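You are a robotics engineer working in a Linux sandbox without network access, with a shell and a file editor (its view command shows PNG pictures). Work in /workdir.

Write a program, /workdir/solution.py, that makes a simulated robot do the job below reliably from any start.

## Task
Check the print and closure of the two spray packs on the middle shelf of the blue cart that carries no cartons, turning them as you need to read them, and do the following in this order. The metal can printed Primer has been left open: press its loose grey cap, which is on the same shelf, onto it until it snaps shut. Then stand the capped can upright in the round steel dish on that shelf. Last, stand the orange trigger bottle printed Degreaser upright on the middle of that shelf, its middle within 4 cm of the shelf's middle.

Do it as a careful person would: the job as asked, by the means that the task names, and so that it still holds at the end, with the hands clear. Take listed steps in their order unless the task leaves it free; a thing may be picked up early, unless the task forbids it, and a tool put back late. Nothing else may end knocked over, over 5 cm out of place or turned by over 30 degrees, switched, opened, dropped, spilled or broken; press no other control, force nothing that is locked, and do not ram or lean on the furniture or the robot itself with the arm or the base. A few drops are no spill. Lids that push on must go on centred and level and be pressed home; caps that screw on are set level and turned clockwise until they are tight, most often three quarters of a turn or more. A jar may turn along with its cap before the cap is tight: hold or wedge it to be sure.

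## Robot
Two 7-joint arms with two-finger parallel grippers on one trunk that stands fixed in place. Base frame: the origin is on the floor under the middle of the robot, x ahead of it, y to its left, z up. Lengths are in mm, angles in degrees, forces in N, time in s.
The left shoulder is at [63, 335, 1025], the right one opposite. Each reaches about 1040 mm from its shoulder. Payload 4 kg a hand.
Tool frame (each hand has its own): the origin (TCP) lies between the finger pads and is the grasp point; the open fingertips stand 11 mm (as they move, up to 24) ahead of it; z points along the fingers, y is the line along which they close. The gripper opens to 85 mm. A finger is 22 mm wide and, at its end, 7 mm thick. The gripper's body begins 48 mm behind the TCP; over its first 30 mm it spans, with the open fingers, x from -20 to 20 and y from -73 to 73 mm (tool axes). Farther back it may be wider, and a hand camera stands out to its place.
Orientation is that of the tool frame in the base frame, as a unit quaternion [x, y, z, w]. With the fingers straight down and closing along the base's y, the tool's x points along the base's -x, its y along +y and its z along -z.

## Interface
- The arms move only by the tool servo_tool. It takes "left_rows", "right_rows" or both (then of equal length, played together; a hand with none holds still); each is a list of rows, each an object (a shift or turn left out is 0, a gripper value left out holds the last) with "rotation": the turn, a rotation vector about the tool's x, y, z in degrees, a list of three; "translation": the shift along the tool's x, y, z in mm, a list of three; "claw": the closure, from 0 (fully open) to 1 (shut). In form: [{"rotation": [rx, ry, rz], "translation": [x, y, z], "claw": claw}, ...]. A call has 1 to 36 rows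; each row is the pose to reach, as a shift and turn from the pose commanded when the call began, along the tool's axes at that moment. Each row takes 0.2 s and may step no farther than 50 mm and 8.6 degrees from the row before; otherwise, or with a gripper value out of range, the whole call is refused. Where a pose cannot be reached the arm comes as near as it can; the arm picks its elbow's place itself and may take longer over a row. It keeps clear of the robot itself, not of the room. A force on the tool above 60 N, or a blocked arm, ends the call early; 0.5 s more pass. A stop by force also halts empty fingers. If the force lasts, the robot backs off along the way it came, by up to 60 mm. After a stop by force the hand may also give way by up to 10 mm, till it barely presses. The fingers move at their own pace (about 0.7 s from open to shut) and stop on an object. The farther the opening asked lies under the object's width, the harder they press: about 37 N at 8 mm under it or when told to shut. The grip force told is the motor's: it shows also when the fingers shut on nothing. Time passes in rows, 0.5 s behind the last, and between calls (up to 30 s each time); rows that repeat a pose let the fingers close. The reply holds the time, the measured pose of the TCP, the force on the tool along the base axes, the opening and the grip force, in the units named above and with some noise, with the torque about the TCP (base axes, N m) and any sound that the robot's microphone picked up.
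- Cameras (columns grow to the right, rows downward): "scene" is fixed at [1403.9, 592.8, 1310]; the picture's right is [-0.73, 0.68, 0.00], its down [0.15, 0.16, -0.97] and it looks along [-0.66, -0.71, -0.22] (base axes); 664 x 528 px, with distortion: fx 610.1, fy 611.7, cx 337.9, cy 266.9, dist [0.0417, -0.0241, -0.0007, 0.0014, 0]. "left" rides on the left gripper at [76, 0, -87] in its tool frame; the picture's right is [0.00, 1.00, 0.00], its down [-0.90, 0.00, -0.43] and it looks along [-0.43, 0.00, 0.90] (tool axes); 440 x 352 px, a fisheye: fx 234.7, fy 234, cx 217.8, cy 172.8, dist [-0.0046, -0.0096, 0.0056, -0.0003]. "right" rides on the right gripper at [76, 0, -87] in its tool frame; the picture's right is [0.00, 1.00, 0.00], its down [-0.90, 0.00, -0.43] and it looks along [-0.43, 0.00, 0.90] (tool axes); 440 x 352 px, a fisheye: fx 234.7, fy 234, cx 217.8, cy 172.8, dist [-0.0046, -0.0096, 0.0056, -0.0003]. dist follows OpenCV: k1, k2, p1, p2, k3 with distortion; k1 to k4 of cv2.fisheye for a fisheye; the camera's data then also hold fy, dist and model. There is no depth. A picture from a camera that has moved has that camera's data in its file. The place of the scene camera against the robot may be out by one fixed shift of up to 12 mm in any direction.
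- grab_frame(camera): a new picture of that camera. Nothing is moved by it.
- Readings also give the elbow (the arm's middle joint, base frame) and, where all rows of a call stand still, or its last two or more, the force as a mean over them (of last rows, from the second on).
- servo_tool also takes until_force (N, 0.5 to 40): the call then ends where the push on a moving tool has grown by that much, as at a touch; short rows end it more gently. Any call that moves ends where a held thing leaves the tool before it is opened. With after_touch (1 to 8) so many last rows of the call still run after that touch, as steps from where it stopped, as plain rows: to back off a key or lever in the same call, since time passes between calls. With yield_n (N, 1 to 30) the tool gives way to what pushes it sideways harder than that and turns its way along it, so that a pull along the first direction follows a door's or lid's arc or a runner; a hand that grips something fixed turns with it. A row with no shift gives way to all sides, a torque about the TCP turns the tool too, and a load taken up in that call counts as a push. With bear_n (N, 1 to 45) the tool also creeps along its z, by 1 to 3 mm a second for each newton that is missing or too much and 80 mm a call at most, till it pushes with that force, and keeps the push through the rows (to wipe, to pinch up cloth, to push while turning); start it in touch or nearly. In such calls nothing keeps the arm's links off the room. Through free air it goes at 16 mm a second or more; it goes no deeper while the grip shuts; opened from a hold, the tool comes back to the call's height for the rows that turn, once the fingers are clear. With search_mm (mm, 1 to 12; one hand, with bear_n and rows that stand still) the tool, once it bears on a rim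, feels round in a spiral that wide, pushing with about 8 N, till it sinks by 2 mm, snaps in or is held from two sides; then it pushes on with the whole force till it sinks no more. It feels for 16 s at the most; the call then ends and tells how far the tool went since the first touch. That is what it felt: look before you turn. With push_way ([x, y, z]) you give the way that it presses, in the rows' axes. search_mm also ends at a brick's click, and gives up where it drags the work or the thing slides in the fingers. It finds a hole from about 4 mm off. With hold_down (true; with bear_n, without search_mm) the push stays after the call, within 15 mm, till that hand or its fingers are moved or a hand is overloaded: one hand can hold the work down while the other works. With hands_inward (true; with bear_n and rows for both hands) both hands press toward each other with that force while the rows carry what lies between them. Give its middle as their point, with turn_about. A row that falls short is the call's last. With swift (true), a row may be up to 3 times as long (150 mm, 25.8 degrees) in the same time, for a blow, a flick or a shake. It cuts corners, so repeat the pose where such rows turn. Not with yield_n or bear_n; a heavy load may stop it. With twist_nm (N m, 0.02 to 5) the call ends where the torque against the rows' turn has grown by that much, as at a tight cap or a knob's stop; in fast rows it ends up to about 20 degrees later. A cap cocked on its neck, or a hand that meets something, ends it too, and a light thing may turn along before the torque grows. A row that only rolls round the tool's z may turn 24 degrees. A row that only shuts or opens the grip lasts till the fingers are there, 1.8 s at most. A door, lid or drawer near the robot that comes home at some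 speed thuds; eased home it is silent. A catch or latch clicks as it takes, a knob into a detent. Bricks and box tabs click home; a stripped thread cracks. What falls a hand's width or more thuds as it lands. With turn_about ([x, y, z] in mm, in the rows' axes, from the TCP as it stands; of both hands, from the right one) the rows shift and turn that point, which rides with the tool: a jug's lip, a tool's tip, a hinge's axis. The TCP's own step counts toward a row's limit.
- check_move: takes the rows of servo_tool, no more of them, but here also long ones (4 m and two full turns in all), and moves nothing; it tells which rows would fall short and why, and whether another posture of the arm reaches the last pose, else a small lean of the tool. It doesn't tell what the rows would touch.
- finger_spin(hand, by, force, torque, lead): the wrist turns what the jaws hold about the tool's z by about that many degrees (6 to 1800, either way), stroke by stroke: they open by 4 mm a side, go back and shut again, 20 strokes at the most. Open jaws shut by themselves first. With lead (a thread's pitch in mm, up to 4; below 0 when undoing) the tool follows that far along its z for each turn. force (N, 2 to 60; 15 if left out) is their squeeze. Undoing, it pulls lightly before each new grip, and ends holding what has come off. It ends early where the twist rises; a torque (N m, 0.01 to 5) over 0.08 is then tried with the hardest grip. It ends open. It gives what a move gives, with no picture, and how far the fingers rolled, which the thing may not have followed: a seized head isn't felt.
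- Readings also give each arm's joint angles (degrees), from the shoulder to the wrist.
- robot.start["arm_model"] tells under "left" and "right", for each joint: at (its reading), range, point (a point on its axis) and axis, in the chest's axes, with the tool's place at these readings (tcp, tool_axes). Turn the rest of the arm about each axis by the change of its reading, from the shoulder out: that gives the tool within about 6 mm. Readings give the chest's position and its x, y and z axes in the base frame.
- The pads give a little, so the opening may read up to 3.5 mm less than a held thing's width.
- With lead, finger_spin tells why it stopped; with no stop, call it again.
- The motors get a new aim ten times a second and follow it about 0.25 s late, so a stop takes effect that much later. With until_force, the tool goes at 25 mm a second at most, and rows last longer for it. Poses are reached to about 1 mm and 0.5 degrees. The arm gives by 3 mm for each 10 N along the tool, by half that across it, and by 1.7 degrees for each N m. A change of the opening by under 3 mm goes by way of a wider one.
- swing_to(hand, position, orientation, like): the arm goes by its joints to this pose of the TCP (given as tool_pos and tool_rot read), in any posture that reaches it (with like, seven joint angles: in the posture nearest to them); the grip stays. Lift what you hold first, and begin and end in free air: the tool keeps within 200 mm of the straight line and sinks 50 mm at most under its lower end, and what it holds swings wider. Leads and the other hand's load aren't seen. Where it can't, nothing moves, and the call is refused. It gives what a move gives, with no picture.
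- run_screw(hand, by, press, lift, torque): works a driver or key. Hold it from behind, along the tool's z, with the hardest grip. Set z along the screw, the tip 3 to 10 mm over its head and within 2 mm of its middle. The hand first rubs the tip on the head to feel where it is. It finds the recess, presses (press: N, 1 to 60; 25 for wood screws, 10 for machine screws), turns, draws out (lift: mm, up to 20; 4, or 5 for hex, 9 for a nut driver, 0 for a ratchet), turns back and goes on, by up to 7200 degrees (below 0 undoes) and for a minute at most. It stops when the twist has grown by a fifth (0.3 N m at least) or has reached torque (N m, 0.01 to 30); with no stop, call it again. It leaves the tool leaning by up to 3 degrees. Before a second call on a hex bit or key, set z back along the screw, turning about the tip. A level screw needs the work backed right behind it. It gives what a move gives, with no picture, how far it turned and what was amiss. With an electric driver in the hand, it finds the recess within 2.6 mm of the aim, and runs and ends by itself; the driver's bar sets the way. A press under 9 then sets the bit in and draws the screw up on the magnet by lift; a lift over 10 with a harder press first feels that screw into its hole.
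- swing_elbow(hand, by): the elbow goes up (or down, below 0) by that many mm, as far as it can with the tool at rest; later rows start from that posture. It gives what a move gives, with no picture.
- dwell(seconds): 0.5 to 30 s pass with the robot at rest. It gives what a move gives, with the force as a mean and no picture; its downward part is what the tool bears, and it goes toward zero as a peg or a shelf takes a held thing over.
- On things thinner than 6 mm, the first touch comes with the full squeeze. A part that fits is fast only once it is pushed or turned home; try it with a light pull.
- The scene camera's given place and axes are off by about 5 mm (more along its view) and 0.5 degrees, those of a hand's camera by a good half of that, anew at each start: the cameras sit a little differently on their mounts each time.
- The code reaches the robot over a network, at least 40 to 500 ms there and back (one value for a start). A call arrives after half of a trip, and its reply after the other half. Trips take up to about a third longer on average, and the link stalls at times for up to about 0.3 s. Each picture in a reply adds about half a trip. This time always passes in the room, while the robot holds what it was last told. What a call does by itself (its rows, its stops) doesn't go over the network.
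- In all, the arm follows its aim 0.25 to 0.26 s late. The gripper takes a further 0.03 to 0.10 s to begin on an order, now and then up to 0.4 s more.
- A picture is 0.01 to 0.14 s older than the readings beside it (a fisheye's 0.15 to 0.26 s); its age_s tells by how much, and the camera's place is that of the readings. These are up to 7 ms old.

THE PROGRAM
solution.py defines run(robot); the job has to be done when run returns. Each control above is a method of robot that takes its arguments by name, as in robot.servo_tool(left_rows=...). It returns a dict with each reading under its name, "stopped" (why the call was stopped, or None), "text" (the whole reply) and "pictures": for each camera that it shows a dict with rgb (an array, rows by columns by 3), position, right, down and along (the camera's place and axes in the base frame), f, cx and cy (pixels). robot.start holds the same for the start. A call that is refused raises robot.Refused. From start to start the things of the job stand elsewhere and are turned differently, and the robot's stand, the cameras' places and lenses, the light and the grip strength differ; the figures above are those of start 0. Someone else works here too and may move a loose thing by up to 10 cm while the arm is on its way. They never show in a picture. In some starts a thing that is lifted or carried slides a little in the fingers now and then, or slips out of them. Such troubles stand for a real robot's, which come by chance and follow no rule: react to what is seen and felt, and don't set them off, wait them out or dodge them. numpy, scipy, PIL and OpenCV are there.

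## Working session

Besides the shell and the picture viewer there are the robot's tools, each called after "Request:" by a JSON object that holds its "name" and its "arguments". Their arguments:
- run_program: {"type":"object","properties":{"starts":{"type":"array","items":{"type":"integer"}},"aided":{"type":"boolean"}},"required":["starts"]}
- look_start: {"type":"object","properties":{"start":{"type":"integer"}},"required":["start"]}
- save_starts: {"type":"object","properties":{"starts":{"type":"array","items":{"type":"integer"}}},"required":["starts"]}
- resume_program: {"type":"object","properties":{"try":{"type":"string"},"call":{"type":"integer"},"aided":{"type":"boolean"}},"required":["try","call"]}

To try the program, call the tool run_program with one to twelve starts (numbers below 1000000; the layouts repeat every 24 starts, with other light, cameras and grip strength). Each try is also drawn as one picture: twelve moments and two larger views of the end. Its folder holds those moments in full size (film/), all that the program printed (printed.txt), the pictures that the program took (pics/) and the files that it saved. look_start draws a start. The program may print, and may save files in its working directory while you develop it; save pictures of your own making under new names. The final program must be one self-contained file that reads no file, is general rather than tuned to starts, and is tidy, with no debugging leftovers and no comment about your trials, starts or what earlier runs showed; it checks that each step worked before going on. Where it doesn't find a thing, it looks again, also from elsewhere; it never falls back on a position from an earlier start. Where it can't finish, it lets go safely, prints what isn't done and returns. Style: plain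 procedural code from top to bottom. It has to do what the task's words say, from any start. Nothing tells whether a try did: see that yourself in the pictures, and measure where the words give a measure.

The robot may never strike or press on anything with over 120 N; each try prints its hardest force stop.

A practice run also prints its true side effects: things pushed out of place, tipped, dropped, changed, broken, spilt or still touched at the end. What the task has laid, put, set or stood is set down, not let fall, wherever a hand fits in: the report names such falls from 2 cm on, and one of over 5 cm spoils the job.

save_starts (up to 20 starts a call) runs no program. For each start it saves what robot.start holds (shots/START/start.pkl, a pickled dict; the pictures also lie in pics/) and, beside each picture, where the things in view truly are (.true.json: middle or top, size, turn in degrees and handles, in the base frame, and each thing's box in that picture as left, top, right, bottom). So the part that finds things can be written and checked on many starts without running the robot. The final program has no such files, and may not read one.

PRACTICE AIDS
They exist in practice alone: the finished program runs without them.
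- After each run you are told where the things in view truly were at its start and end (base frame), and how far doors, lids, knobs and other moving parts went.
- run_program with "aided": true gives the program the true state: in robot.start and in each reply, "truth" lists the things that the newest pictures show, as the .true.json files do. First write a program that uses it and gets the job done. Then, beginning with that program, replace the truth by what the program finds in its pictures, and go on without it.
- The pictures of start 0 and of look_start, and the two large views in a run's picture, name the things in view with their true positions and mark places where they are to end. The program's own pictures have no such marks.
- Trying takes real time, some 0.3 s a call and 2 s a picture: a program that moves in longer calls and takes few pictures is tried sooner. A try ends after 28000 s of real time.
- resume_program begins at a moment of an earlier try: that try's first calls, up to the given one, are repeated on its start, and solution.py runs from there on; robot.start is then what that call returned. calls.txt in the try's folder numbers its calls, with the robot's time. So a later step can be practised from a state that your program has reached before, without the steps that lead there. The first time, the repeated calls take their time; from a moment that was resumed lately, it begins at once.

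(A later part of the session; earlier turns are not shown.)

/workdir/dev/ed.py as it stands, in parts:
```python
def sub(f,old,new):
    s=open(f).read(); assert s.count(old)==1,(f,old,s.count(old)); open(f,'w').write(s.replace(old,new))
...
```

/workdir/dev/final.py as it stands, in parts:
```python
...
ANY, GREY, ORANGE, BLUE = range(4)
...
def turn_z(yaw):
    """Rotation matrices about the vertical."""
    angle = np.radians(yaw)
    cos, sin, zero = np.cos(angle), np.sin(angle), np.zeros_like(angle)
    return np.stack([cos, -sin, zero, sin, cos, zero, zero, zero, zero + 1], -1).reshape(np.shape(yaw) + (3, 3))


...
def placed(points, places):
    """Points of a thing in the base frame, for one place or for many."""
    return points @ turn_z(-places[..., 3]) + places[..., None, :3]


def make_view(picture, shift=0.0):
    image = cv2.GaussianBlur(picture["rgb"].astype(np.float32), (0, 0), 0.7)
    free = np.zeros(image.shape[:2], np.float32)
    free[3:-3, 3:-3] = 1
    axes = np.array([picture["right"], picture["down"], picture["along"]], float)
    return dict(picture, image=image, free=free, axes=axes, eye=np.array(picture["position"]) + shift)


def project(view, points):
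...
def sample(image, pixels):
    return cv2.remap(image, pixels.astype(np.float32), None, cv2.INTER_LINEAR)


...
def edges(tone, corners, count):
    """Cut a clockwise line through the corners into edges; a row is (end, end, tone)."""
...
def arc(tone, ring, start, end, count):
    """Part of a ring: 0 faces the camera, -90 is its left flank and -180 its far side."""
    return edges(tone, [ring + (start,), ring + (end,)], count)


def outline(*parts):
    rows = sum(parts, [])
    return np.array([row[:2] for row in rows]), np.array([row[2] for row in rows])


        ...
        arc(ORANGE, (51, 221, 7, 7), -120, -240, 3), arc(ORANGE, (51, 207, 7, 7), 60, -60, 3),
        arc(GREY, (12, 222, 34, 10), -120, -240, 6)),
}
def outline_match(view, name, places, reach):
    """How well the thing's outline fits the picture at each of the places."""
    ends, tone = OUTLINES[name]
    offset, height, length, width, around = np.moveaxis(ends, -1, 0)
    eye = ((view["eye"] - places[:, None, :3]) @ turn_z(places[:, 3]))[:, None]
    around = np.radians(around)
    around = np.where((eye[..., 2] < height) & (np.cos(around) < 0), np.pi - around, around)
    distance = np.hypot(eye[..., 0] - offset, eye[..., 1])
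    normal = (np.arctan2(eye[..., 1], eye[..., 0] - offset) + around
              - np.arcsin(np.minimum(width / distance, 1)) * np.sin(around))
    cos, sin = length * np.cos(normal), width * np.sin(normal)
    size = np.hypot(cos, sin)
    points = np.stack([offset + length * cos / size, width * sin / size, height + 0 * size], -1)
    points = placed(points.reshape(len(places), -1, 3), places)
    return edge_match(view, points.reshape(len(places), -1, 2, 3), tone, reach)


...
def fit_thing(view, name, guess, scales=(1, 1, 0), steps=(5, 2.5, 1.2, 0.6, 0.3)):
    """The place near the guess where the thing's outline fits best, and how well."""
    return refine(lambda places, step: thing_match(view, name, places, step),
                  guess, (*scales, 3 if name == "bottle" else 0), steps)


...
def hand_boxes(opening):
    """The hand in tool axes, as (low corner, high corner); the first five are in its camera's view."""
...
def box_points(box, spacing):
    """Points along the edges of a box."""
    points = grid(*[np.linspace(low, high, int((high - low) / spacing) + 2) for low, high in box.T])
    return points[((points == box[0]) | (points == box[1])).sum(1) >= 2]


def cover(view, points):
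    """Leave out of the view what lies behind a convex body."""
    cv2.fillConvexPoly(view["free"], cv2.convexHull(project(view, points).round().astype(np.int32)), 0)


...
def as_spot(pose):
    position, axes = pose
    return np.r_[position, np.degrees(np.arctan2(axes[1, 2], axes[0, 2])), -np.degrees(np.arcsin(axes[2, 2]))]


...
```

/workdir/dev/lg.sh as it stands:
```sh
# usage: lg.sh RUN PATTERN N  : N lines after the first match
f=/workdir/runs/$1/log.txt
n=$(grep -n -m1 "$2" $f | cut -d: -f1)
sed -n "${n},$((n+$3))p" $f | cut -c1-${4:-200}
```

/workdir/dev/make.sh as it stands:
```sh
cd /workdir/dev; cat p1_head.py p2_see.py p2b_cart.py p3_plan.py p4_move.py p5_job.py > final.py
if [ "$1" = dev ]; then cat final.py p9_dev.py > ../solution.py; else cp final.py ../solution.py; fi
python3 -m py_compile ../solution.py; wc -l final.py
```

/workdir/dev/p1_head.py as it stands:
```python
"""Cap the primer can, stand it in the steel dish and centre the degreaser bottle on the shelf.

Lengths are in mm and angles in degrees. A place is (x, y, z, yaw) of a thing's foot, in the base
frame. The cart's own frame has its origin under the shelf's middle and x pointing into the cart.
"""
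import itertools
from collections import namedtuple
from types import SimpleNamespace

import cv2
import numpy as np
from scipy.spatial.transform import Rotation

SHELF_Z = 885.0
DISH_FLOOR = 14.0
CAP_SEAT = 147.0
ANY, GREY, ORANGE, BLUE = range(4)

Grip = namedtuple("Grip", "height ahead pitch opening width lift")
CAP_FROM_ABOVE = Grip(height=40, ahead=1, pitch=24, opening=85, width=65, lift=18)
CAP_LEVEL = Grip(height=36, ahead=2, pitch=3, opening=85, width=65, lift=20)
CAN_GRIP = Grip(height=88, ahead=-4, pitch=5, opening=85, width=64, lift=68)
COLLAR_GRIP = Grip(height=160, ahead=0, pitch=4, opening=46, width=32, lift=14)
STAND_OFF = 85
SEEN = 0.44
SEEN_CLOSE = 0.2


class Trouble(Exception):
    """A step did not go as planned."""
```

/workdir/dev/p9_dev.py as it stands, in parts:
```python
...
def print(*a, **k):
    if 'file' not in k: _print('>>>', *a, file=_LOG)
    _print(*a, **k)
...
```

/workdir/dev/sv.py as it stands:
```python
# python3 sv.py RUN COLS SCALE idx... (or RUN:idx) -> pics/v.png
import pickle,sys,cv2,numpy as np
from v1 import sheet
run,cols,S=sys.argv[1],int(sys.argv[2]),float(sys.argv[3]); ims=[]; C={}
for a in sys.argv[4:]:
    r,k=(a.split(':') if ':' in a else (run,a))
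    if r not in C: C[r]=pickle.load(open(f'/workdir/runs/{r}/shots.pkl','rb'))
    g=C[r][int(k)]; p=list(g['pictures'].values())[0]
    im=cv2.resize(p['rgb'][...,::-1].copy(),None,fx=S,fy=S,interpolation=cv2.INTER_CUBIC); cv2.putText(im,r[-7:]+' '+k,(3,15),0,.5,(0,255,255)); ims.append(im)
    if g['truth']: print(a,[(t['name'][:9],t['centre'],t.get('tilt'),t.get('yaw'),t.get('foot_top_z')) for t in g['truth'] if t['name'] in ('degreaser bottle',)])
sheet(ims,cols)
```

```bash
cd /workdir; sh dev/lg.sh 016_start42 "stand the can" 52 215; echo; sh dev/lg.sh 016_start41 "stand the can" 36 175 | tail -22
```

```text
>>> Next: stand the can in the dish
      stance left can 155 [-147.4    1.7  885.     0. ] yaw 12 0.1s
      stance right can 139 [-147.4    1.7  885.     0. ] yaw 0 0.1s
      stance left can 53 [ -97.3 -129.7  899.     0. ] yaw 0 0.1s
      stance right can 54 [ -97.3 -129.7  899.     0. ] yaw 0 0.1s
59 t139 r close_in/travel [-226.9    1.8  980.4    0.7    4.7] F [-0.7 -0.6  1.4] o 85.4 0.0 q [ 62  55  -9  91 -78 -85  34]  
   pic 18 call 60
      fit can [-148.8    1.3  885.     0. ] 0.61 err [-0.5  1.   0.   0. ]
      fit bottle [ 12.2 147.2 885.   90.6] 0.56 err [2.5 0.6 0.  0.6]
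      fit dish [ -98.3 -129.8  885.     0. ] 0.54 err [0.6 0.4 0.  0. ]
61 t143 r pick_up/close_in [-186.     0.5  976.9    0.8    4.8] F [ 0.   0.1 -0.8] o 85.4 0.1 q [ 59  56  -7  89 -75 -81  35]  
   pic 19 call 62
      fit can [-149.3    1.3  885.     0. ] 0.55 err [-1.  1.  0.  0.]
63 t147 r pick_up/close_in [-146.8    2.1  973.3    0.8    4.8] F [ 0.3  0.4 -0.7] o 85.4 0.1 q [ 56  58  -6  86 -72 -77  36]  
64 t148 r close_in/settle [-145.1    0.7  972.4    0.2    5.1] F [ 0.2 -0.4  0.5] o 85.4 0.1 q [ 56  58  -6  86 -73 -77  37]  
   pic 20 call 65
      fit can [-147.9    1.5  885.     0. ] 0.53 err [0.4 1.3 0.  0. ]
66 t150 r close_in/set_opening [-145.2    0.6  972.6    0.2    5.1] F [-0.6 -0.4  1. ] o 65.3 26.1 q [ 56  58  -6  86 -73 -77  37]  
      hold [ -2.7   0.  -87.6   9.8] err [-0.6  0.2  0.   0. ]
67 t153 r pick_up/lift [-142.9    0.4 1040.5    0.2    5.1] F [-0.1 -0.5 -3.5] o 65.3 26.4 q [ 55  51  -6  85 -75 -75  44]  
      TRUE cap [-146.2   -0.4 1100. ] yaw 0.0 tilt 0.0
   pic 21 call 68
      inhand 0.51
      hold [ -3.1   0.  -87.5   9.8] err [0.1 0.8 0.  0. ]
   pic 22 call 69
      fit bottle [ 10.7 147.3 885.   94.5] 0.54 err [1.  0.6 0.  4.5]
      stance right can 54 [ -98.3 -129.8  899.     0. ] yaw 0 0.1s
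70 t160 r put_down/travel [ -95.7 -129.1 1051.6    0.2    4.8] F [ 0.4  4.5 12.1] o 66.0 26.1 q [ 45  41  -4 106 -63 -71  29]  {'heard': 'pop'}
      TRUE cap [-110.1 -130.1 1035. ] yaw 0.0 tilt 7.0
      TRUE dish [ -78.6 -193.6  885. ] yaw 0.0 tilt 0.0
   pic 23 call 71
      inhand 0.22
      hold [  7.4   0.  -80.6   9.8] err [ 30.1 -17.8  89.    0. ]
72 t162 r stand_can_in_dish/put_down [ -99.5 -131.6 1052.1    0.2    4.7] F [0.4 0.4 0.5] o 66.0 25.5 q [ 45  41  -4 107 -63 -71  28] stopped in row 5 (right hand): the force on the tool changed by as much as was as
      TRUE cap [-113.7 -132.8 1036. ] yaw 0.0 tilt 7.0
   pic 24 call 73
      inhand 0.23
      hold [   5.8    0.  -105.2    9.8] err [ 26.8 -19.9  64.9   0. ]
>>> Trouble: the can did not come to stand where it should
74 t165 r recover/lift [-100.7 -130.6 1059.2    0.1    4.7] F [ 0.2  1.5 -0.5] o 66.0 26.0 q [ 45  40  -4 106 -64 -71  31]  
      TRUE cap [-115. -131. 1044.] yaw 0.0 tilt 5.0
   pic 25 call 75
      inhand 0.17
76 t167 r <module>/recover [-100.  -130.3 1058.7    0.2    4.8] F [-0.1  0.5 -0.1] o 66.0 26.2 q [ 45  40  -4 106 -64 -70  31] stopped in row 2 (right hand): the force on the tool changed by as much as was asked; th
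77 t168 r let_go/set_opening [-100.  -130.2 1058.7    0.     4.8] F [0.2 1.1 0.1] o 85.3 0.0 q [ 45  40  -4 106 -64 -70  31]  
      TRUE cap [-113.4 -128.6 1012. ] yaw 0.0 tilt 31.0
78 t171 r recover/let_go [-154.1 -131.7 1064.     0.1    4.8] F [0.7 0.8 0.2] o 85.3 0.0 q [ 50  38  -5 111 -68 -75  30]  
      TRUE cap [-141.7 -129.6 1015. ] yaw 0.0 tilt 37.0
      TRUE can [-140.3  -96.8  883. ] yaw 0.0 tilt 9.0
79 t172 r recover/let_go [-183.1 -132.7 1066.3    0.1    4.8] F [-0.6  0.  -0.2] o 85.3 0.0 q [ 53  36  -6 114 -71 -78  29]  
      TRUE cap [-114.9  -91.3 1014. ] yaw 0.0 tilt 29.0
      TRUE can [-135.5  -83.8  885. ] yaw 0.0 tilt 0.0
80 t175 r survey/travel [-330.9   -4.4 1044.2    0.4   24.6] F [-0.3 -0.2 -0.9] o 85.3 0.0 q [  65   38  -18   90 -101  -81   55]  

      fit can [-152.3   -0.2  885.     0. ] 0.50 err [-2.  -0.1  0.   0. ]
55 t112 l close_in/set_opening [-150.3    0.1  973.4    0.4    4.7] F [0.3 0.4 0.1] o 64.6 38.6 q [ -8  61 -43 106  -8 -69  39]  
      hold [ -2.   -0.  -88.4   9.6] err [-2.   0.2  0.   0. ]
56 t115 l pick_up/lift [-150.7    0.7 1041.5    0.4    4.7] F [ 0.1  0.4 -3.3] o 64.6 38.7 q [-10  53 -45 105 -14 -62  41]  
      TRUE cap [-145.3    0.8 1066. ] yaw 0.0 tilt 0.0
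   pic 21 call 57
      inhand 0.56
      hold [   5.2   -0.  -122.4    9.6] err [-0.2  0.   0.1  0. ]
58 t117 l pick_up/lift [-150.7    0.6 1075.     0.4    4.7] F [ 0.2  0.  -3.1] o 64.6 38.5 q [-11  49 -47 104 -18 -58  43]  
      TRUE cap [-145.3    0.8 1100. ] yaw 0.0 tilt 0.0
   pic 22 call 59
      inhand 0.57
      hold [   5.5   -0.  -122.6    9.6] err [ 0.1 -0.1 -0.6  0. ]
   pic 23 call 60
      fit bottle [  3.3 143.5 885.   90.6] 0.57 err [-6.5 -2.1  0.   0.6]
      stance left can 53 [-102.3 -129.1  899.     0. ] yaw 0 0.1s
61 t123 l put_down/travel [-107.7 -129.1 1074.1    0.4    4.7] F [ 0.8  0.  -4.1] o 64.6 38.6 q [  8  54 -44  88 -30 -60  53]  
      TRUE cap [-102.  -129.7 1099. ] yaw 0.0 tilt 0.0
   pic 24 call 62
      inhand 0.48
      hold [   4.9   -0.  -122.5    9.6] err [-0.7 -0.3 -0.4  0. ]
63 t130 l stand_can_in_dish/put_down [-106.5 -129.  1020.9    0.3    4.6] F [-0.2 -0.3 -2.4] o 64.6 39.2 q [  8  60 -43  89 -24 -64  49] stopped in row 26 (left hand): the for
```

```bash
cd /workdir; ls runs/016_start42; sh dev/lg.sh 016_start25 "stand the can" 50 150 | tail -34; cat dev/v1.py | head -40
```

```text
calls.txt
film
film.png
log.txt
pics
printed.txt
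shots.pkl
solution.py
      hold [ -4.1  -0.  -87.6   9.7] err [0.3 0.2 0.  0. ]
56 t106 l pick_up/lift [-144.5   -3.2 1039.6    0.3    4.9] F [ 0.3 -0.2 -3. ] o 65.0 19.4 q [ 14  51 -35 101 -30 -68  40]  
      TRUE cap [-148.6   -3.9 1099. ] yaw 0.0 tilt 0.0
   pic 21 call 57
      inhand 0.50
      hold [ -3.5  -0.  -87.7   9.7] err [ 0.7 -0.4 -0.1  0. ]
   pic 22 call 58
      fit bottle [  8.7 142.9 885.   95.4] 0.57 err [-1.1 -2.7  0.   5.4]
      stance left can 53 [ -99.9 -131.1  899.     0. ] yaw 0 0.1s
59 t111 l put_down/travel [ -94.5 -130.7 1040.8    0.     4.8] F [ 0.3  0.5 -5.2] o 65.0 20.0 q [ 28  60 -35  76 -40 -63  54]  
      TRUE cap [ -98.7 -131.1 1100. ] yaw 0.0 tilt 0.0
   pic 23 call 60
      inhand 0.45
      hold [  -4.1   -0.  -108.2    9.7] err [  0.1   0.4 -20.4   0. ]
61 t116 l stand_can_in_dish/put_down [ -95.3 -131.   994.3    0.     4.8] F [ 0.1  0.3 -4.5] o 65.0 19.8 q [ 29  64 -33  76 -36 -65  49]  
      TRUE cap [ -98.7 -131.1 1054. ] yaw 0.0 tilt 0.0
   pic 24 call 62
      inhand 0.42
      hold [  -4.4   -0.  -107.6    9.7] err [  0.    0.3 -20.3   0. ]
>>> Trouble: the can did not come to stand where it should
63 t119 l recover/lift [ -95.4 -131.  1060.2    0.     4.8] F [ 0.6  0.7 -3.7] o 65.0 20.2 q [ 28  58 -35  76 -41 -62  55]  
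      TRUE cap [ -99.7 -131.3 1120. ] yaw 0.0 tilt 0.0
   pic 25 call 64
      inhand 0.48
      hold [  -4.    -0.  -108.4    9.7] err [  0.3   0.4 -20.2   0. ]
      stance left can 0 [-148.5   -3.3  885.     0. ] yaw 0 0.1s
65 t124 l put_down/travel [-143.7   -3.  1061.4   -0.1    4.7] F [-0.3  0.  -4.3] o 65.0 19.8 q [ 14  48 -36 100 -32 -65  42]  
      TRUE cap [-147.6   -3.7 1120. ] yaw 0.0 tilt 0.0
   pic 26 call 66
      inhand 0.43
      hold [  -4.6   -0.  -107.6    9.7] err [ -0.5  -0.3 -19.2   0. ]
67 t132 l recover/put_down [-143.7   -3.5  980.    -0.1    4.8] F [-0.4  0.4 -3.2] o 65.0 19.8 q [ 15  58 -33 101 -25 -73  36]  
      TRUE cap [-147.6   -3.7 1039. ] yaw 0.0 tilt 0.0
   pic 27 call 68
import pickle,sys,cv2,numpy as np
def sheet(ims,cols,out='/workdir/pics/v.png'):
    h,w=ims[0].shape[:2]; ims=ims+[np.zeros_like(ims[0])]*(-len(ims)%cols)
    cv2.imwrite(out,np.vstack([np.hstack(ims[i:i+cols]) for i in range(0,len(ims),cols)]))
if __name__=='__main__':
    sh=pickle.load(open(sys.argv[1]+'/shots.pkl','rb')); ims=[]
    for k,g in enumerate(sh):
        for c,p in g['pictures'].items():
            im=p['rgb'][...,::-1].copy(); cv2.putText(im,str(k),(3,15),0,.5,(0,255,255)); ims.append(im)
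    sheet(ims[:20],4); print(len(ims), {k:v for k,v in p.items() if k!='rgb'}, g['truth'])
```

```bash
cd /workdir/dev; python3 sv.py 016_start25 3 1.3 21 23 24 016_start41:21 016_start42:23 016_start42:24
```

```text
21 [('degreaser', [920.0, 126.0, 997.0], 0, -90.0, [885.0, 1110.0])]
23 [('degreaser', [920.0, 126.0, 997.0], 0, -90.0, [885.0, 1110.0])]
24 [('degreaser', [920.0, 126.0, 997.0], 0, -90.0, [885.0, 1110.0])]
016_start41:21 [('degreaser', [970.0, 258.0, 997.0], 0, -90.0, [885.0, 1110.0])]
016_start42:23 [('degreaser', [819.0, 209.0, 997.0], 0, -90.0, [885.0, 1110.0])]
016_start42:24 [('degreaser', [819.0, 209.0, 997.0], 0, -90.0, [885.0, 1110.0])]
```

View /workdir/pics/v.png

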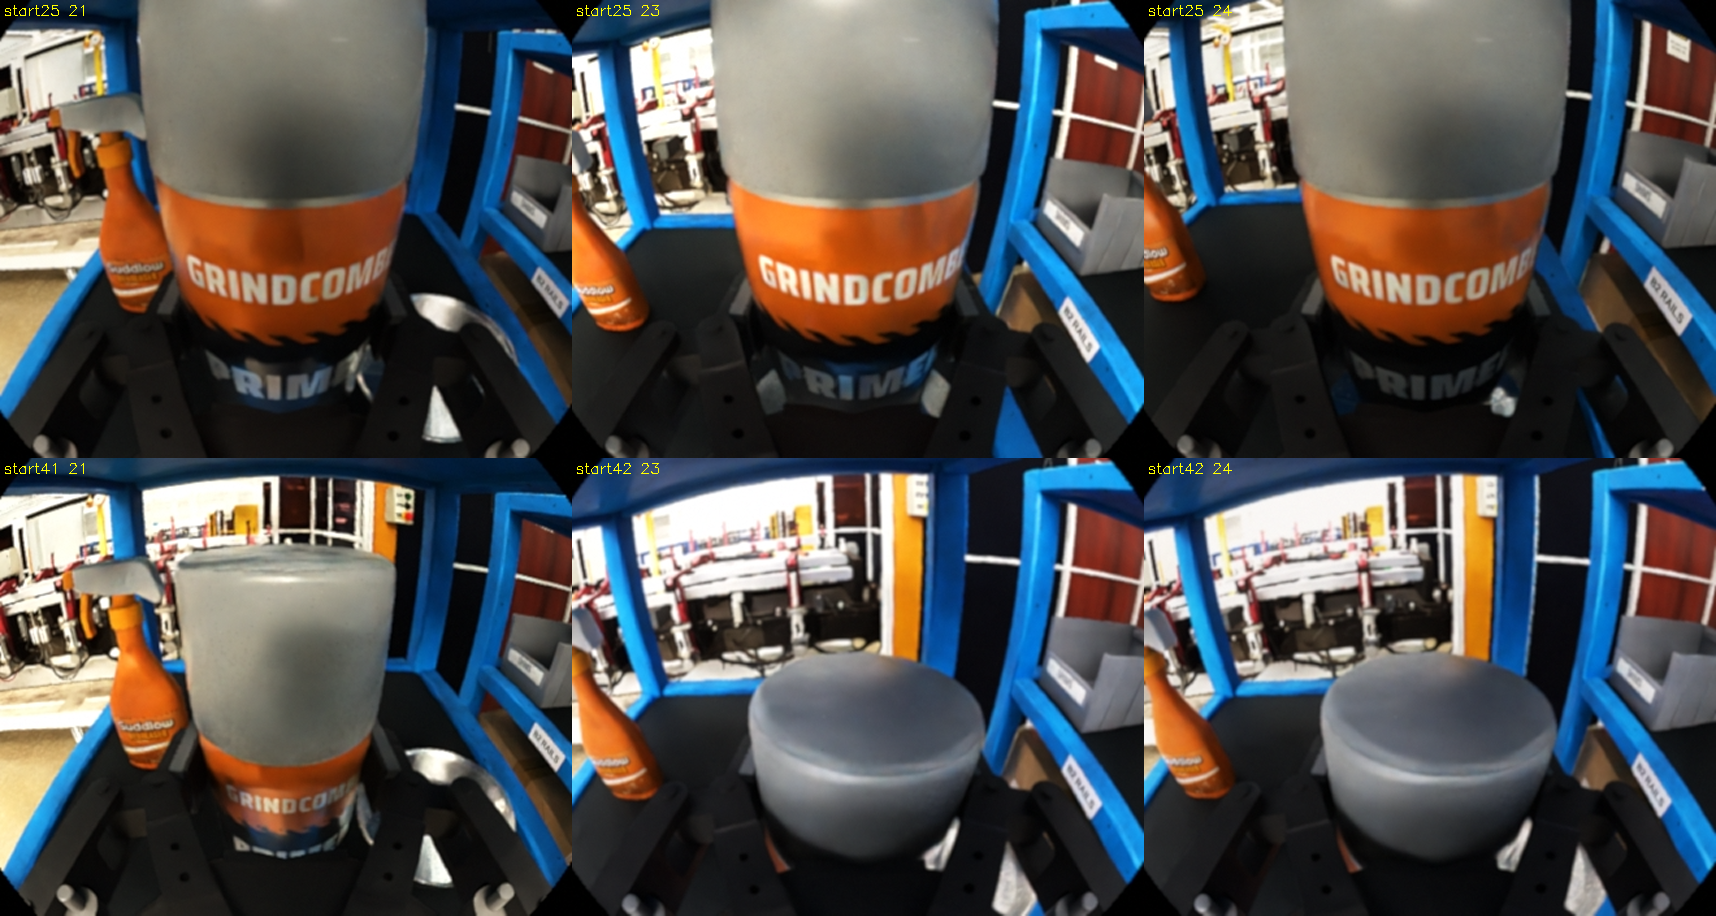

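```bash
cd /workdir/dev; cat data.py | head -60; cat ed.py; ls ../runs | tr '\n' ' '
```

```text
import lib,pickle,glob,time,sys,os
np.set_printoptions(suppress=True,linewidth=220,precision=1)
OPEN={3:65,6:65,7:65,8:65,9:65,13:64,14:64,17:41,18:28,19:28,20:28,21:42}
def handview(p,e,o):
    P,R=lib.tool_of(p); v=make_view(p,R@e); v['tool']=(P,R)
    for b in hand_boxes(o)[:5]: cover(v,np.minimum(box_points(b,20),[12,999,999])@R.T+P)
    return v
def truths(g):
    T={t['name']:t for t in g['truth']}; out={}
    f=lambda t:np.array([*t['centre'][:2],t['foot_top_z'][0],0.])
    if 'lid' in T: out['cap']=f(T['lid'])
    if 'spray can' in T and T['spray can']['tilt']<3: out['can']=f(T['spray can'])
    if 'dish' in T: out['dish']=np.array([*T['dish']['top'][:2],885,0.])
    if 'degreaser bottle' in T and T['degreaser bottle']['tilt']<3:
        b=f(T['degreaser bottle']); b[3]=T['degreaser bottle']['yaw']+180; b[:2]-=8.3*np.array([np.cos(np.radians(b[3])),np.sin(np.radians(b[3]))]); out['bottle']=b
    return out
def runs():
    for i in (2,3,4,5,7,8,9,10,13,15,17,18):
        sh=pickle.load(open(f'../runs/010_start{i}/shots.pkl','rb')); h=list(sh[0]['pictures'])[0]; p=sh[0]['pictures'][h]
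        f=f'/tmp/shift{i}.npy'
        if not os.path.exists(f): np.save(f,camera_shift(make_view(p),*lib.tool_of(p))[0])
        e=np.load(f); K={}; V=[]
        for k,g in enumerate(sh[:23]):
            K=dict(K); K.update(truths(g)); V.append((handview(g['pictures'][h],e,OPEN.get(k,85)),K))
        yield i,V
def draw(im,view,name,place,col=(0,255,0),S=1):
    global edge_match
    keep=edge_match
    def spy(view,ends,tone,reach):
        for a,b in project(view,ends)[0]: cv2.line(im,tuple(((a+.5)*S*8-4).astype(int)),tuple(((b+.5)*S*8-4).astype(int)),col,1,cv2.LINE_AA,3)
    edge_match=spy; outline_match(view,name,place[None],0); edge_match=keep
def sheet(ims,cols,out='/workdir/pics/v.png'):
    ims=ims+[np.zeros_like(ims[0])]*(-len(ims)%cols)
    cv2.imwrite(out,np.vstack([np.hstack(ims[i:i+cols]) for i in range(0,len(ims),cols)]))
def sub(f,old,new):
    s=open(f).read(); assert s.count(old)==1,(f,old,s.count(old)); open(f,'w').write(s.replace(old,new))
def block(f,a,b,new):
    s=open(f).read(); i=s.index(a); j=s.index(b,i) if b else len(s); open(f,'w').write(s[:i]+new+s[j:])
003_start0 004_start6 005_start6 006_start6 007_start6 008_start1 009_start1 010_start10 010_start13 010_start15 010_start17 010_start18 010_start2 010_start3 010_start4 010_start5 010_start7 010_start8 010_start9 011_start0 011_start16 012_start25 012_start26 012_start27 012_start28 012_start29 012_start30 012_start31 012_start32 012_start33 012_start34 012_start35 012_start42 013_start30 014_start31 015_start31 016_start25 016_start26 016_start27 016_start29 016_start30 016_start31 016_start33 016_start36 016_start38 016_start39 016_start41 016_start42 
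```

```bash
cd /workdir/dev; cat > shots.py <<'E'
# offline access to the shots of aided dev runs
import pickle,glob,sys,numpy as np,cv2
import final as F
from final import *
np.set_printoptions(suppress=True,linewidth=220,precision=1)
def truths(g):
    T={t['name']:t for t in g['truth'] or []}; out={}
    f=lambda t:np.array([*t['centre'][:2],t['foot_top_z'][0],0.,t.get('tilt',0)])
    for n,k in (('cap','lid'),('can','spray can'),('dish','steel parts dish'),('bottle','degreaser bottle')):
        if k in T: out[n]=f(T[k])
    if 'bottle' in out:
        b=out['bottle']; b[3]=T['degreaser bottle']['yaw']+180; b[:2]-=8.3*turn_z(b[3])[:2,0]
    return out
def view_of(g):
    p=list(g['pictures'].values())[0]; P,R=g['pose']
    v=make_view(p,R@g['shift'])
    for b in hand_boxes(g['opening'])[:5]: cover(v,np.minimum(box_points(b,20),[12,np.inf,np.inf])@R.T+P)
    return v
def shots(*pats):
    for pat in pats:
        for r in sorted(glob.glob(f'/workdir/runs/{pat}*/shots.pkl')):
            for i,g in enumerate(pickle.load(open(r,'rb'))):
                if g['shift'] is not None and g['truth'] and 'scene' not in g['pictures']: yield r.split('/')[3],i,g
def draw(view,name,place,S=2,col=(0,255,0),im=None):
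    if im is None: im=cv2.resize(view['rgb'][...,::-1].copy(),None,fx=S,fy=S,interpolation=cv2.INTER_CUBIC)
    keep=F.edge_match
    def spy(view,ends,tone,reach):
        for a,b in project(view,ends)[0]: cv2.line(im,tuple(((a+.5)*S*8-4).astype(int)),tuple(((b+.5)*S*8-4).astype(int)),col,1,cv2.LINE_AA,3)
    F.edge_match=spy; outline_match(view,name,place[None],0); F.edge_match=keep
    return im
def sheet(ims,cols,out='/workdir/pics/v.png'):
    ims=ims+[np.zeros_like(ims[0])]*(-len(ims)%cols)
    cv2.imwrite(out,np.vstack([np.hstack(ims[i:i+cols]) for i in range(0,len(ims),cols)]))
E
cat > t12.py <<'E'
from shots import *
for r,i,g in shots('016_start25','016_start41'):
    if g['by']=='check_hold' and g['held']=='can':
        v=view_of(g); T=truths(g); t=T['can'][:4]
        zs=np.arange(-40,41,2.); P=t+np.outer(zs,[0,0,1,0])
        print(r,i,' '.join('%2.0f'%(100*s) for s in outline_match(v,'capped can',P,1.0)))
        print(r,i,' '.join('%2.0f'%(100*s) for s in outline_match(v,'open can',P,1.0)))
ims=[]
for r,i,g in shots('016'):
    if g['by']=='check_hold' and g['held']=='bottle' and len(ims)<6 and r[-2:] in('25','29','33'):
        ims.append(draw(view_of(g),'bottle',truths(g)['bottle'][:4],1.4))
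sheet(ims,3)
E
python3 t12.py
```

```text
016_start25 21  9  7  8  9  8 17 19 20 15 23 30 21 15 14 17 20 20 18 20 22 35 17 14 13 12 14 13 11 13 13 11 13 13 14 12 18 19 20 22 21 21
016_start25 21  3  3  5  4  6 11 18 22 16 17 29 32 14 13 14 19 20 19 20 20 28 37 16 11 11 14 14 13 16 15 15 16 16 17 16 18 18 20 25 24 24
016_start25 23 12 13 12 13 14 23 26 27 26 35 40 26 21 19 24 28 28 26 27 31 41 22 17 16 16 18 15 17 16 16 14 15 16 15 14 18 20 20 21 23 21
016_start25 23  4  5  6  6  7 17 23 22 20 22 34 27 14 12 15 21 22 21 20 20 32 40 14 11 12 14 13 13 16 17 16 17 20 18 17 18 18 20 24 25 23
016_start25 24 10 11 10 11 10 18 23 21 21 29 31 17 15 14 18 20 21 22 22 28 38 18 16 16 17 17 14 16 14 15 14 15 14 12 14 15 17 17 19 19 17
016_start25 24  3  3  5  4  5 13 20 21 19 21 32 25 12 11 12 18 19 20 19 18 32 36 12  9 11 10 10 11 12 13 13 15 15 13 15 14 16 18 22 21 19
016_start25 25 10 13 10 11 10 17 24 26 26 29 38 27 18 15 17 21 25 20 22 22 38 23 14 16 13 14 13 12 13 15 13 13 13 13 10 15 17 18 18 19 17
016_start25 25  3  4  5  5  5  9 21 23 19 19 32 33 15 12 12 17 21 21 20 21 27 42 18 11 11 12 11 11 14 16 16 15 16 15 12 14 16 17 20 21 19
016_start25 26  9  7  9  9 11 16 21 20 18 25 33 23 17 15 17 22 19 20 17 23 34 19 14 13 11 13 12 11 12 14 12 12 15 13 14 16 19 19 19 22 20
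016_start25 26  2  3  4  4  6 11 18 21 18 18 27 27 16 13 12 19 20 18 19 18 26 36 20 11 11 13 13 12 14 16 15 16 18 18 17 16 18 19 21 25 22
016_start25 27  9  8  9  8 14 21 23 22 19 32 36 24 22 21 25 27 29 26 26 36 45 26 20 21 18 21 18 19 16 19 15 18 17 18 16 19 22 22 24 22 25
016_start25 27  3  4  6  5  9 19 22 19 15 19 32 24 12 10 12 20 19 17 16 18 33 39 15 11 11 12 14 13 15 16 15 17 17 19 16 18 19 22 26 25 28
016_start25 32 13 11 13 12 16 20 27 22 23 33 38 27 25 23 29 29 31 26 27 35 45 25 21 21 20 20 21 19 19 19 18 18 17 18 16 19 24 24 25 25 26
016_start25 32  5  5  8  8  7 15 23 20 17 20 34 27 15 14 14 21 20 20 16 19 33 40 15 13 13 13 16 14 16 17 18 18 18 19 18 18 21 24 27 28 29
016_start25 34 13 12 12 12 17 24 26 25 26 39 37 20 18 19 24 26 26 24 23 36 40 19 16 16 17 17 16 16 16 16 15 16 15 14 15 17 17 19 21 22 20
016_start25 34  5  7  8  8 10 19 24 23 22 27 35 22 12 14 14 20 20 21 20 18 38 33 13 11 14 14 14 14 15 16 16 18 18 16 17 16 16 20 23 24 23
016_start25 35 11 11 11 12 15 23 24 22 23 35 33 19 17 16 22 24 25 22 21 32 38 16 15 14 17 15 16 15 15 15 14 15 14 13 15 15 17 18 19 19 18
016_start25 35  4  6  7  8  9 17 24 21 19 24 34 22 11 12 11 20 20 22 20 20 35 32 11 10 12 12 13 14 13 14 15 16 15 14 17 14 16 18 22 21 20
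016_start41 21 12 14 15 18 20 22 21 23 24 30 29 23 27 28 32 42 44 45 46 49 59 52 34 35 29 28 26 26 26 31 30 22 26 24 25 23 25 24 23 24 23
016_start41 21  8  9  8  8 10 11 12 14 17 22 24 15 14 15 18 31 31 29 28 25 37 38 18 11 12 16 16 12 16 16 15 17 18 16 20 17 19 18 19 20 22
016_start41 22 13 14 18 18 20 23 21 22 24 30 24 25 28 28 39 43 48 50 45 59 60 40 35 29 26 27 28 34 22 24 26 26 28 25 24 24 25 22 22 22 22
016_start41 22  8  9  9  8 10 12 12 15 18 24 21 14 15 15 23 34 32 28 27 32 38 34 12 11 13 14 16 14 17 17 14 13 16 19 15 17 18 18 19 22 22
016_start41 24 14 15 15 15 17 18 18 21 23 28 21 20 22 26 37 41 39 35 39 52 51 33 29 28 23 24 22 29 27 22 21 22 23 22 20 21 20 18 18 17 18
016_start41 24 10 10 10 10 13 14 14 17 22 26 22 16 18 18 26 33 30 26 25 36 40 37 13 12 13 16 16 15 14 15 14 15 15 18 15 19 20 20 22 26 22
016_start41 25 11 12 17 18 20 21 20 21 25 32 21 23 26 25 31 39 39 40 43 53 59 34 32 33 30 25 25 22 23 28 28 24 24 22 21 21 22 20 18 20 20
016_start41 25  8  9  9  9 10 12 12 15 21 28 24 15 16 15 18 32 31 27 28 33 38 34 12 11 12 13 15 13 14 16 16 17 16 17 21 20 23 23 24 27 29
```

View /workdir/pics/v.png

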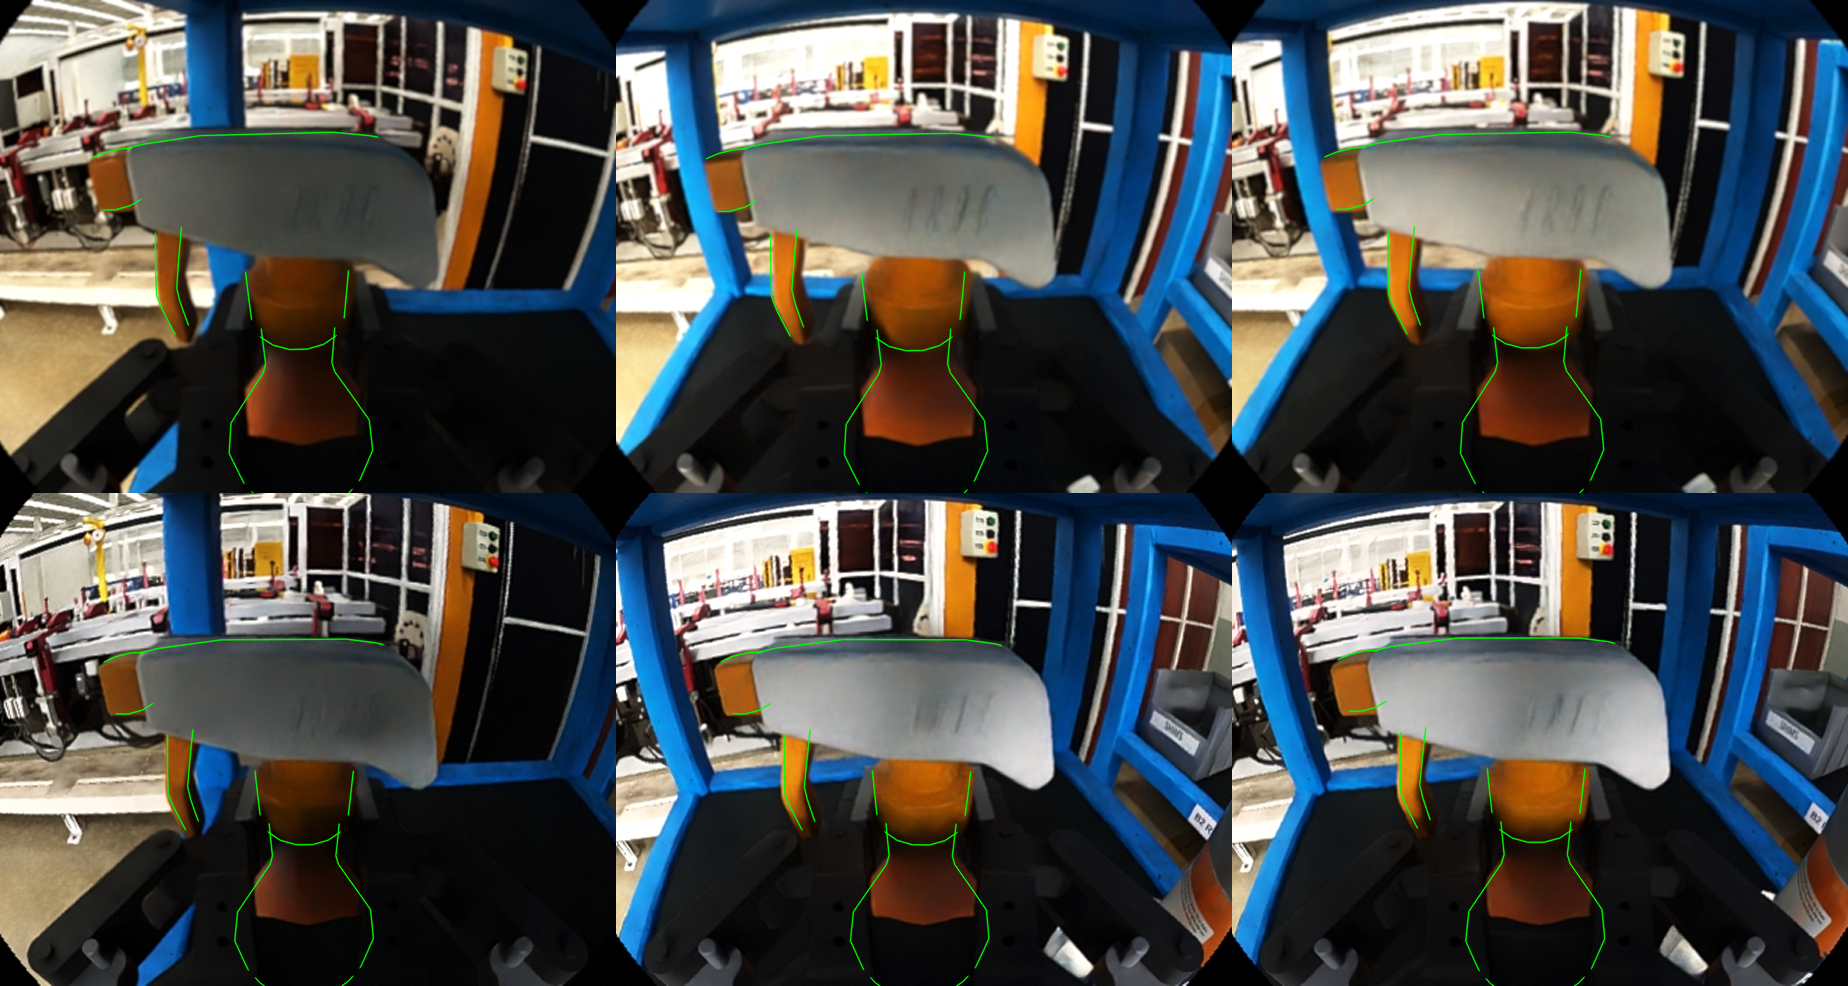

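```bash
cd /workdir/dev; cat > t13.py <<'E'
from shots import *
# rectify the head onto the plane |y|=w of the bottle for several views
ims=[]
sel=[(r,i,g) for r,i,g in shots('016_start29','016_start39') if g['by'] in('check_hold','close_in','look') and 'bottle' in truths(g) and np.linalg.norm(g['pose'][0][:2]-truths(g)['bottle'][:2])<100 and g['pose'][0][2]>1030]
print([(r[-2:],i,g['by']) for r,i,g in sel])
for r,i,g in [sel[0],sel[1],sel[4],sel[-6],sel[-5],sel[-2]]:
    v=view_of(g); t=truths(g)['bottle'][:4]
    eye=(v['eye']-t[:3])@turn_z(t[3]); w=10*np.sign(eye[1])
    xs=np.arange(70,-55,-.2); hs=np.arange(240,140,-.2)
    P=np.stack([np.tile(xs,(len(hs),1)),np.full((len(hs),len(xs)),w),np.tile(hs[:,None],(1,len(xs)))],-1)
    im=sample(v['rgb'][...,::-1].copy(),project(v,placed(P.reshape(-1,3),t)).reshape(len(hs),len(xs),2))
    for x in range(-50,70,10): cv2.line(im,(int((70-x)*5),0),(int((70-x)*5),499),(0,160,0),1); cv2.putText(im,str(x),(int((70-x)*5)+1,495),0,.35,(0,255,255))
    for h in range(150,240,10): cv2.line(im,(0,(240-h)*5),(624,(240-h)*5),(0,160,0),1); cv2.putText(im,str(h),(0,(240-h)*5-2),0,.35,(0,255,255))
    print(eye); ims.append(im)
sheet(ims,3)
E
python3 t13.py
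```

```text
[('29', 29, 'look'), ('29', 30, 'close_in'), ('29', 31, 'close_in'), ('29', 32, 'check_hold'), ('29', 33, 'look'), ('29', 34, 'check_hold'), ('29', 35, 'check_hold'), ('29', 41, 'look'), ('29', 42, 'close_in'), ('29', 43, 'close_in'), ('29', 44, 'check_hold'), ('29', 45, 'look'), ('29', 46, 'check_hold'), ('29', 47, 'check_hold'), ('29', 48, 'check_hold'), ('29', 49, 'check_hold'), ('29', 50, 'check_hold'), ('39', 26, 'look'), ('39', 27, 'close_in'), ('39', 28, 'close_in'), ('39', 29, 'check_hold'), ('39', 30, 'look'), ('39', 31, 'check_hold'), ('39', 32, 'check_hold')]
[ 26.7 177.4 247.5]
[ 21.3 130.1 245.8]
[  3.3  82.9 243.8]
[ 22.8 128.5 246. ]
[  4.3  88.4 242.8]
[  6.2  87.9 243.2]
```

View /workdir/pics/v.png

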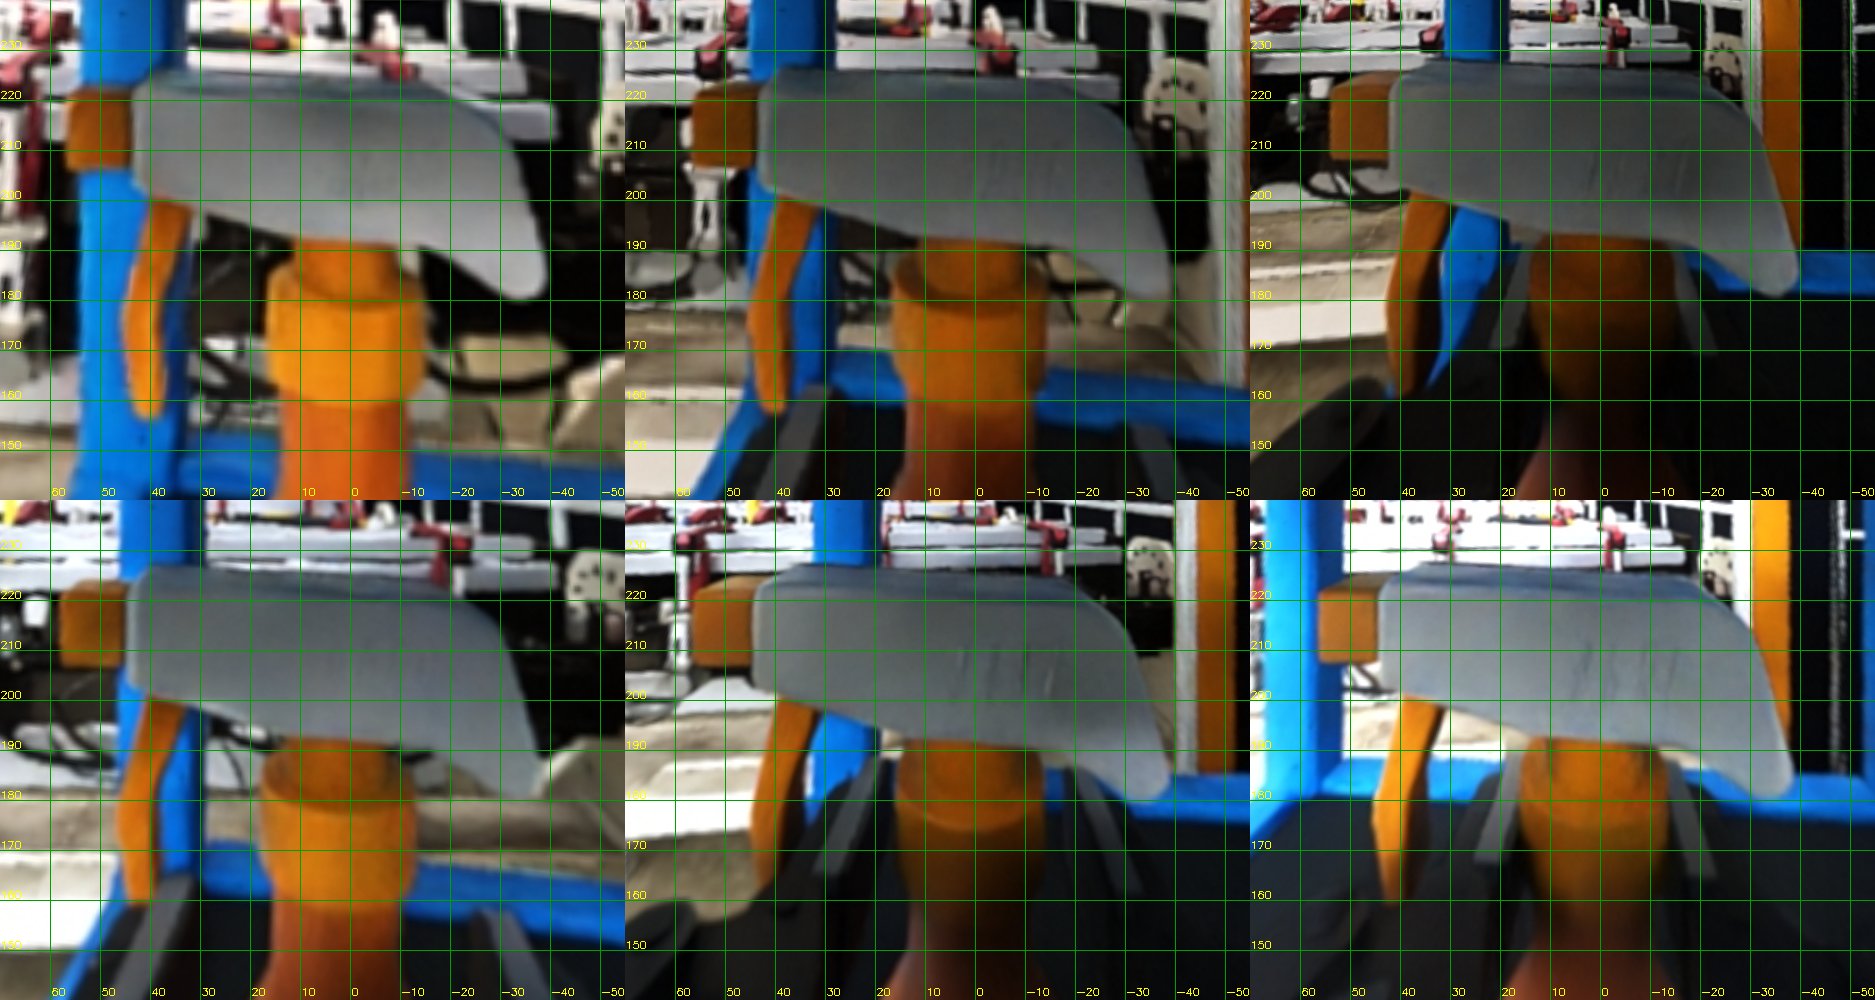

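```bash
cd /workdir/dev; cp final.py final_016.py; python3 - <<'E'
from ed import *
f='p2_see.py'
sub(f,'''def outline(*parts):''','''def face(tone, half_width, corners, count):
    """Part of the rim of a flat side face, as (offset, height), clockwise when the offsets grow to the left."""
    return edges(tone, [corner + (0, half_width, 0) for corner in corners], count)


def outline(*parts):''')
sub(f,'''        arc(GREY, (12, 222, 34, 10), -120, -240, 6)),''','''        arc(GREY, (12, 222, 34, 10), -120, -240, 6), face(GREY, 10, [(43.5, 207), (43.5, 221)], 3),
        face(GREY, 10, [(-18, 223), (-29, 214), (-38.5, 186), (-35, 181), (-31, 181), (-14, 191), (14, 193.3),
                        (40, 201)], 22)),''')
sub(f,'''    size = np.hypot(cos, sin)
    points = np.stack([offset + length * cos / size, width * sin / size, height + 0 * size], -1)
''','''    size = np.hypot(cos, sin) + 1e-9
    points = np.stack([offset + length * cos / size, width * sin / size, height + 0 * size], -1)
    points = np.where(((length == 0) & (eye[..., 1] < 0))[..., None], points[:, :, ::-1], points)
''')
E
sh make.sh dev
cat > t14.py <<'E'
from shots import *
import final_016 as O, collections
D=collections.defaultdict(list); rng=np.random.default_rng(0)
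for r,i,g in shots('016','012'):
    T=truths(g)
    if 'bottle' not in T or T['bottle'][4]>2 or g['held']=='bottle' or g['held']: continue
    t=T['bottle'][:4].copy(); t[2]=885; s=as_spot(g['pose']); d=np.linalg.norm(s[:2]-t[:2])
    if g['by']=='survey': k='survey'
    elif s[2]>1025 and d<100 and s[4]<8: k='d%d'%(round(d/42.5)*42)
    else: continue
    if len(D[k+' new'])>60: continue
    v=view_of(g); guess=t+np.r_[rng.normal(0,3,2),0,rng.normal(0,4)]
    for nm,M in (('old',O),('new',F)):
        p,sc=M.fit_thing(v,'bottle',guess); e=p-t; D[k+' '+nm].append(np.r_[sc*100,(e[:3]@turn_z(s[3]))[:2],e[3]])
for k,v in sorted(D.items()):
    v=np.array(v); print(k,len(v),'score',np.percentile(v[:,0],[0,10,50]),'mean',v[:,1:].mean(0),'sd',v[:,1:].std(0),'lo',v[:,1:].min(0),'hi',v[:,1:].max(0))
E
time python3 t14.py
```

```text
982 final.py
d0 new 61 score [24.7 32.1 37.5] mean [2.  0.4 4.6] sd [3.5 1.4 2.7] lo [-2.7 -3.  -1.7] hi [22.5  3.1 10.4]
d0 old 61 score [22.7 32.2 39. ] mean [-0.4  0.7  3.1] sd [4.1 1.3 3.6] lo [-4.4 -1.7 -0.4] hi [17.4  5.4 25.4]
d42 new 61 score [41.  44.4 47.6] mean [3.3 0.8 6.3] sd [3.1 1.3 2.6] lo [-2.1 -2.  -0.3] hi [ 7.6  3.1 11. ]
d42 old 61 score [42.3 44.6 48.3] mean [0.2 0.8 4.1] sd [2.9 1.1 2.3] lo [-4.1 -1.8 -2.2] hi [7.  3.1 9.7]
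d84 new 61 score [51.1 52.2 55.9] mean [2.6 0.6 3.9] sd [3.6 1.3 2.8] lo [-3.2 -3.1 -1.6] hi [10.1  3.6  9.9]
d84 old 61 score [54.7 55.4 58.3] mean [-1.3  0.9  0.3] sd [2.  1.3 3.3] lo [-5.2 -2.9 -6. ] hi [1.7 3.6 7.2]
survey new 61 score [52.8 56.2 58.9] mean [-2.5  0.4  3.8] sd [4.5 2.5 3.6] lo [-12.   -4.9  -2.7] hi [ 7.1  6.3 13.4]
survey old 61 score [52.  54.7 59.1] mean [-3.7  0.3  1.9] sd [3.8 2.4 3.6] lo [-13.6  -5.1 -11.4] hi [ 4.4  5.6 18.1]
real	1m1.293s
user	1m0.259s
sys	0m0.849s
```

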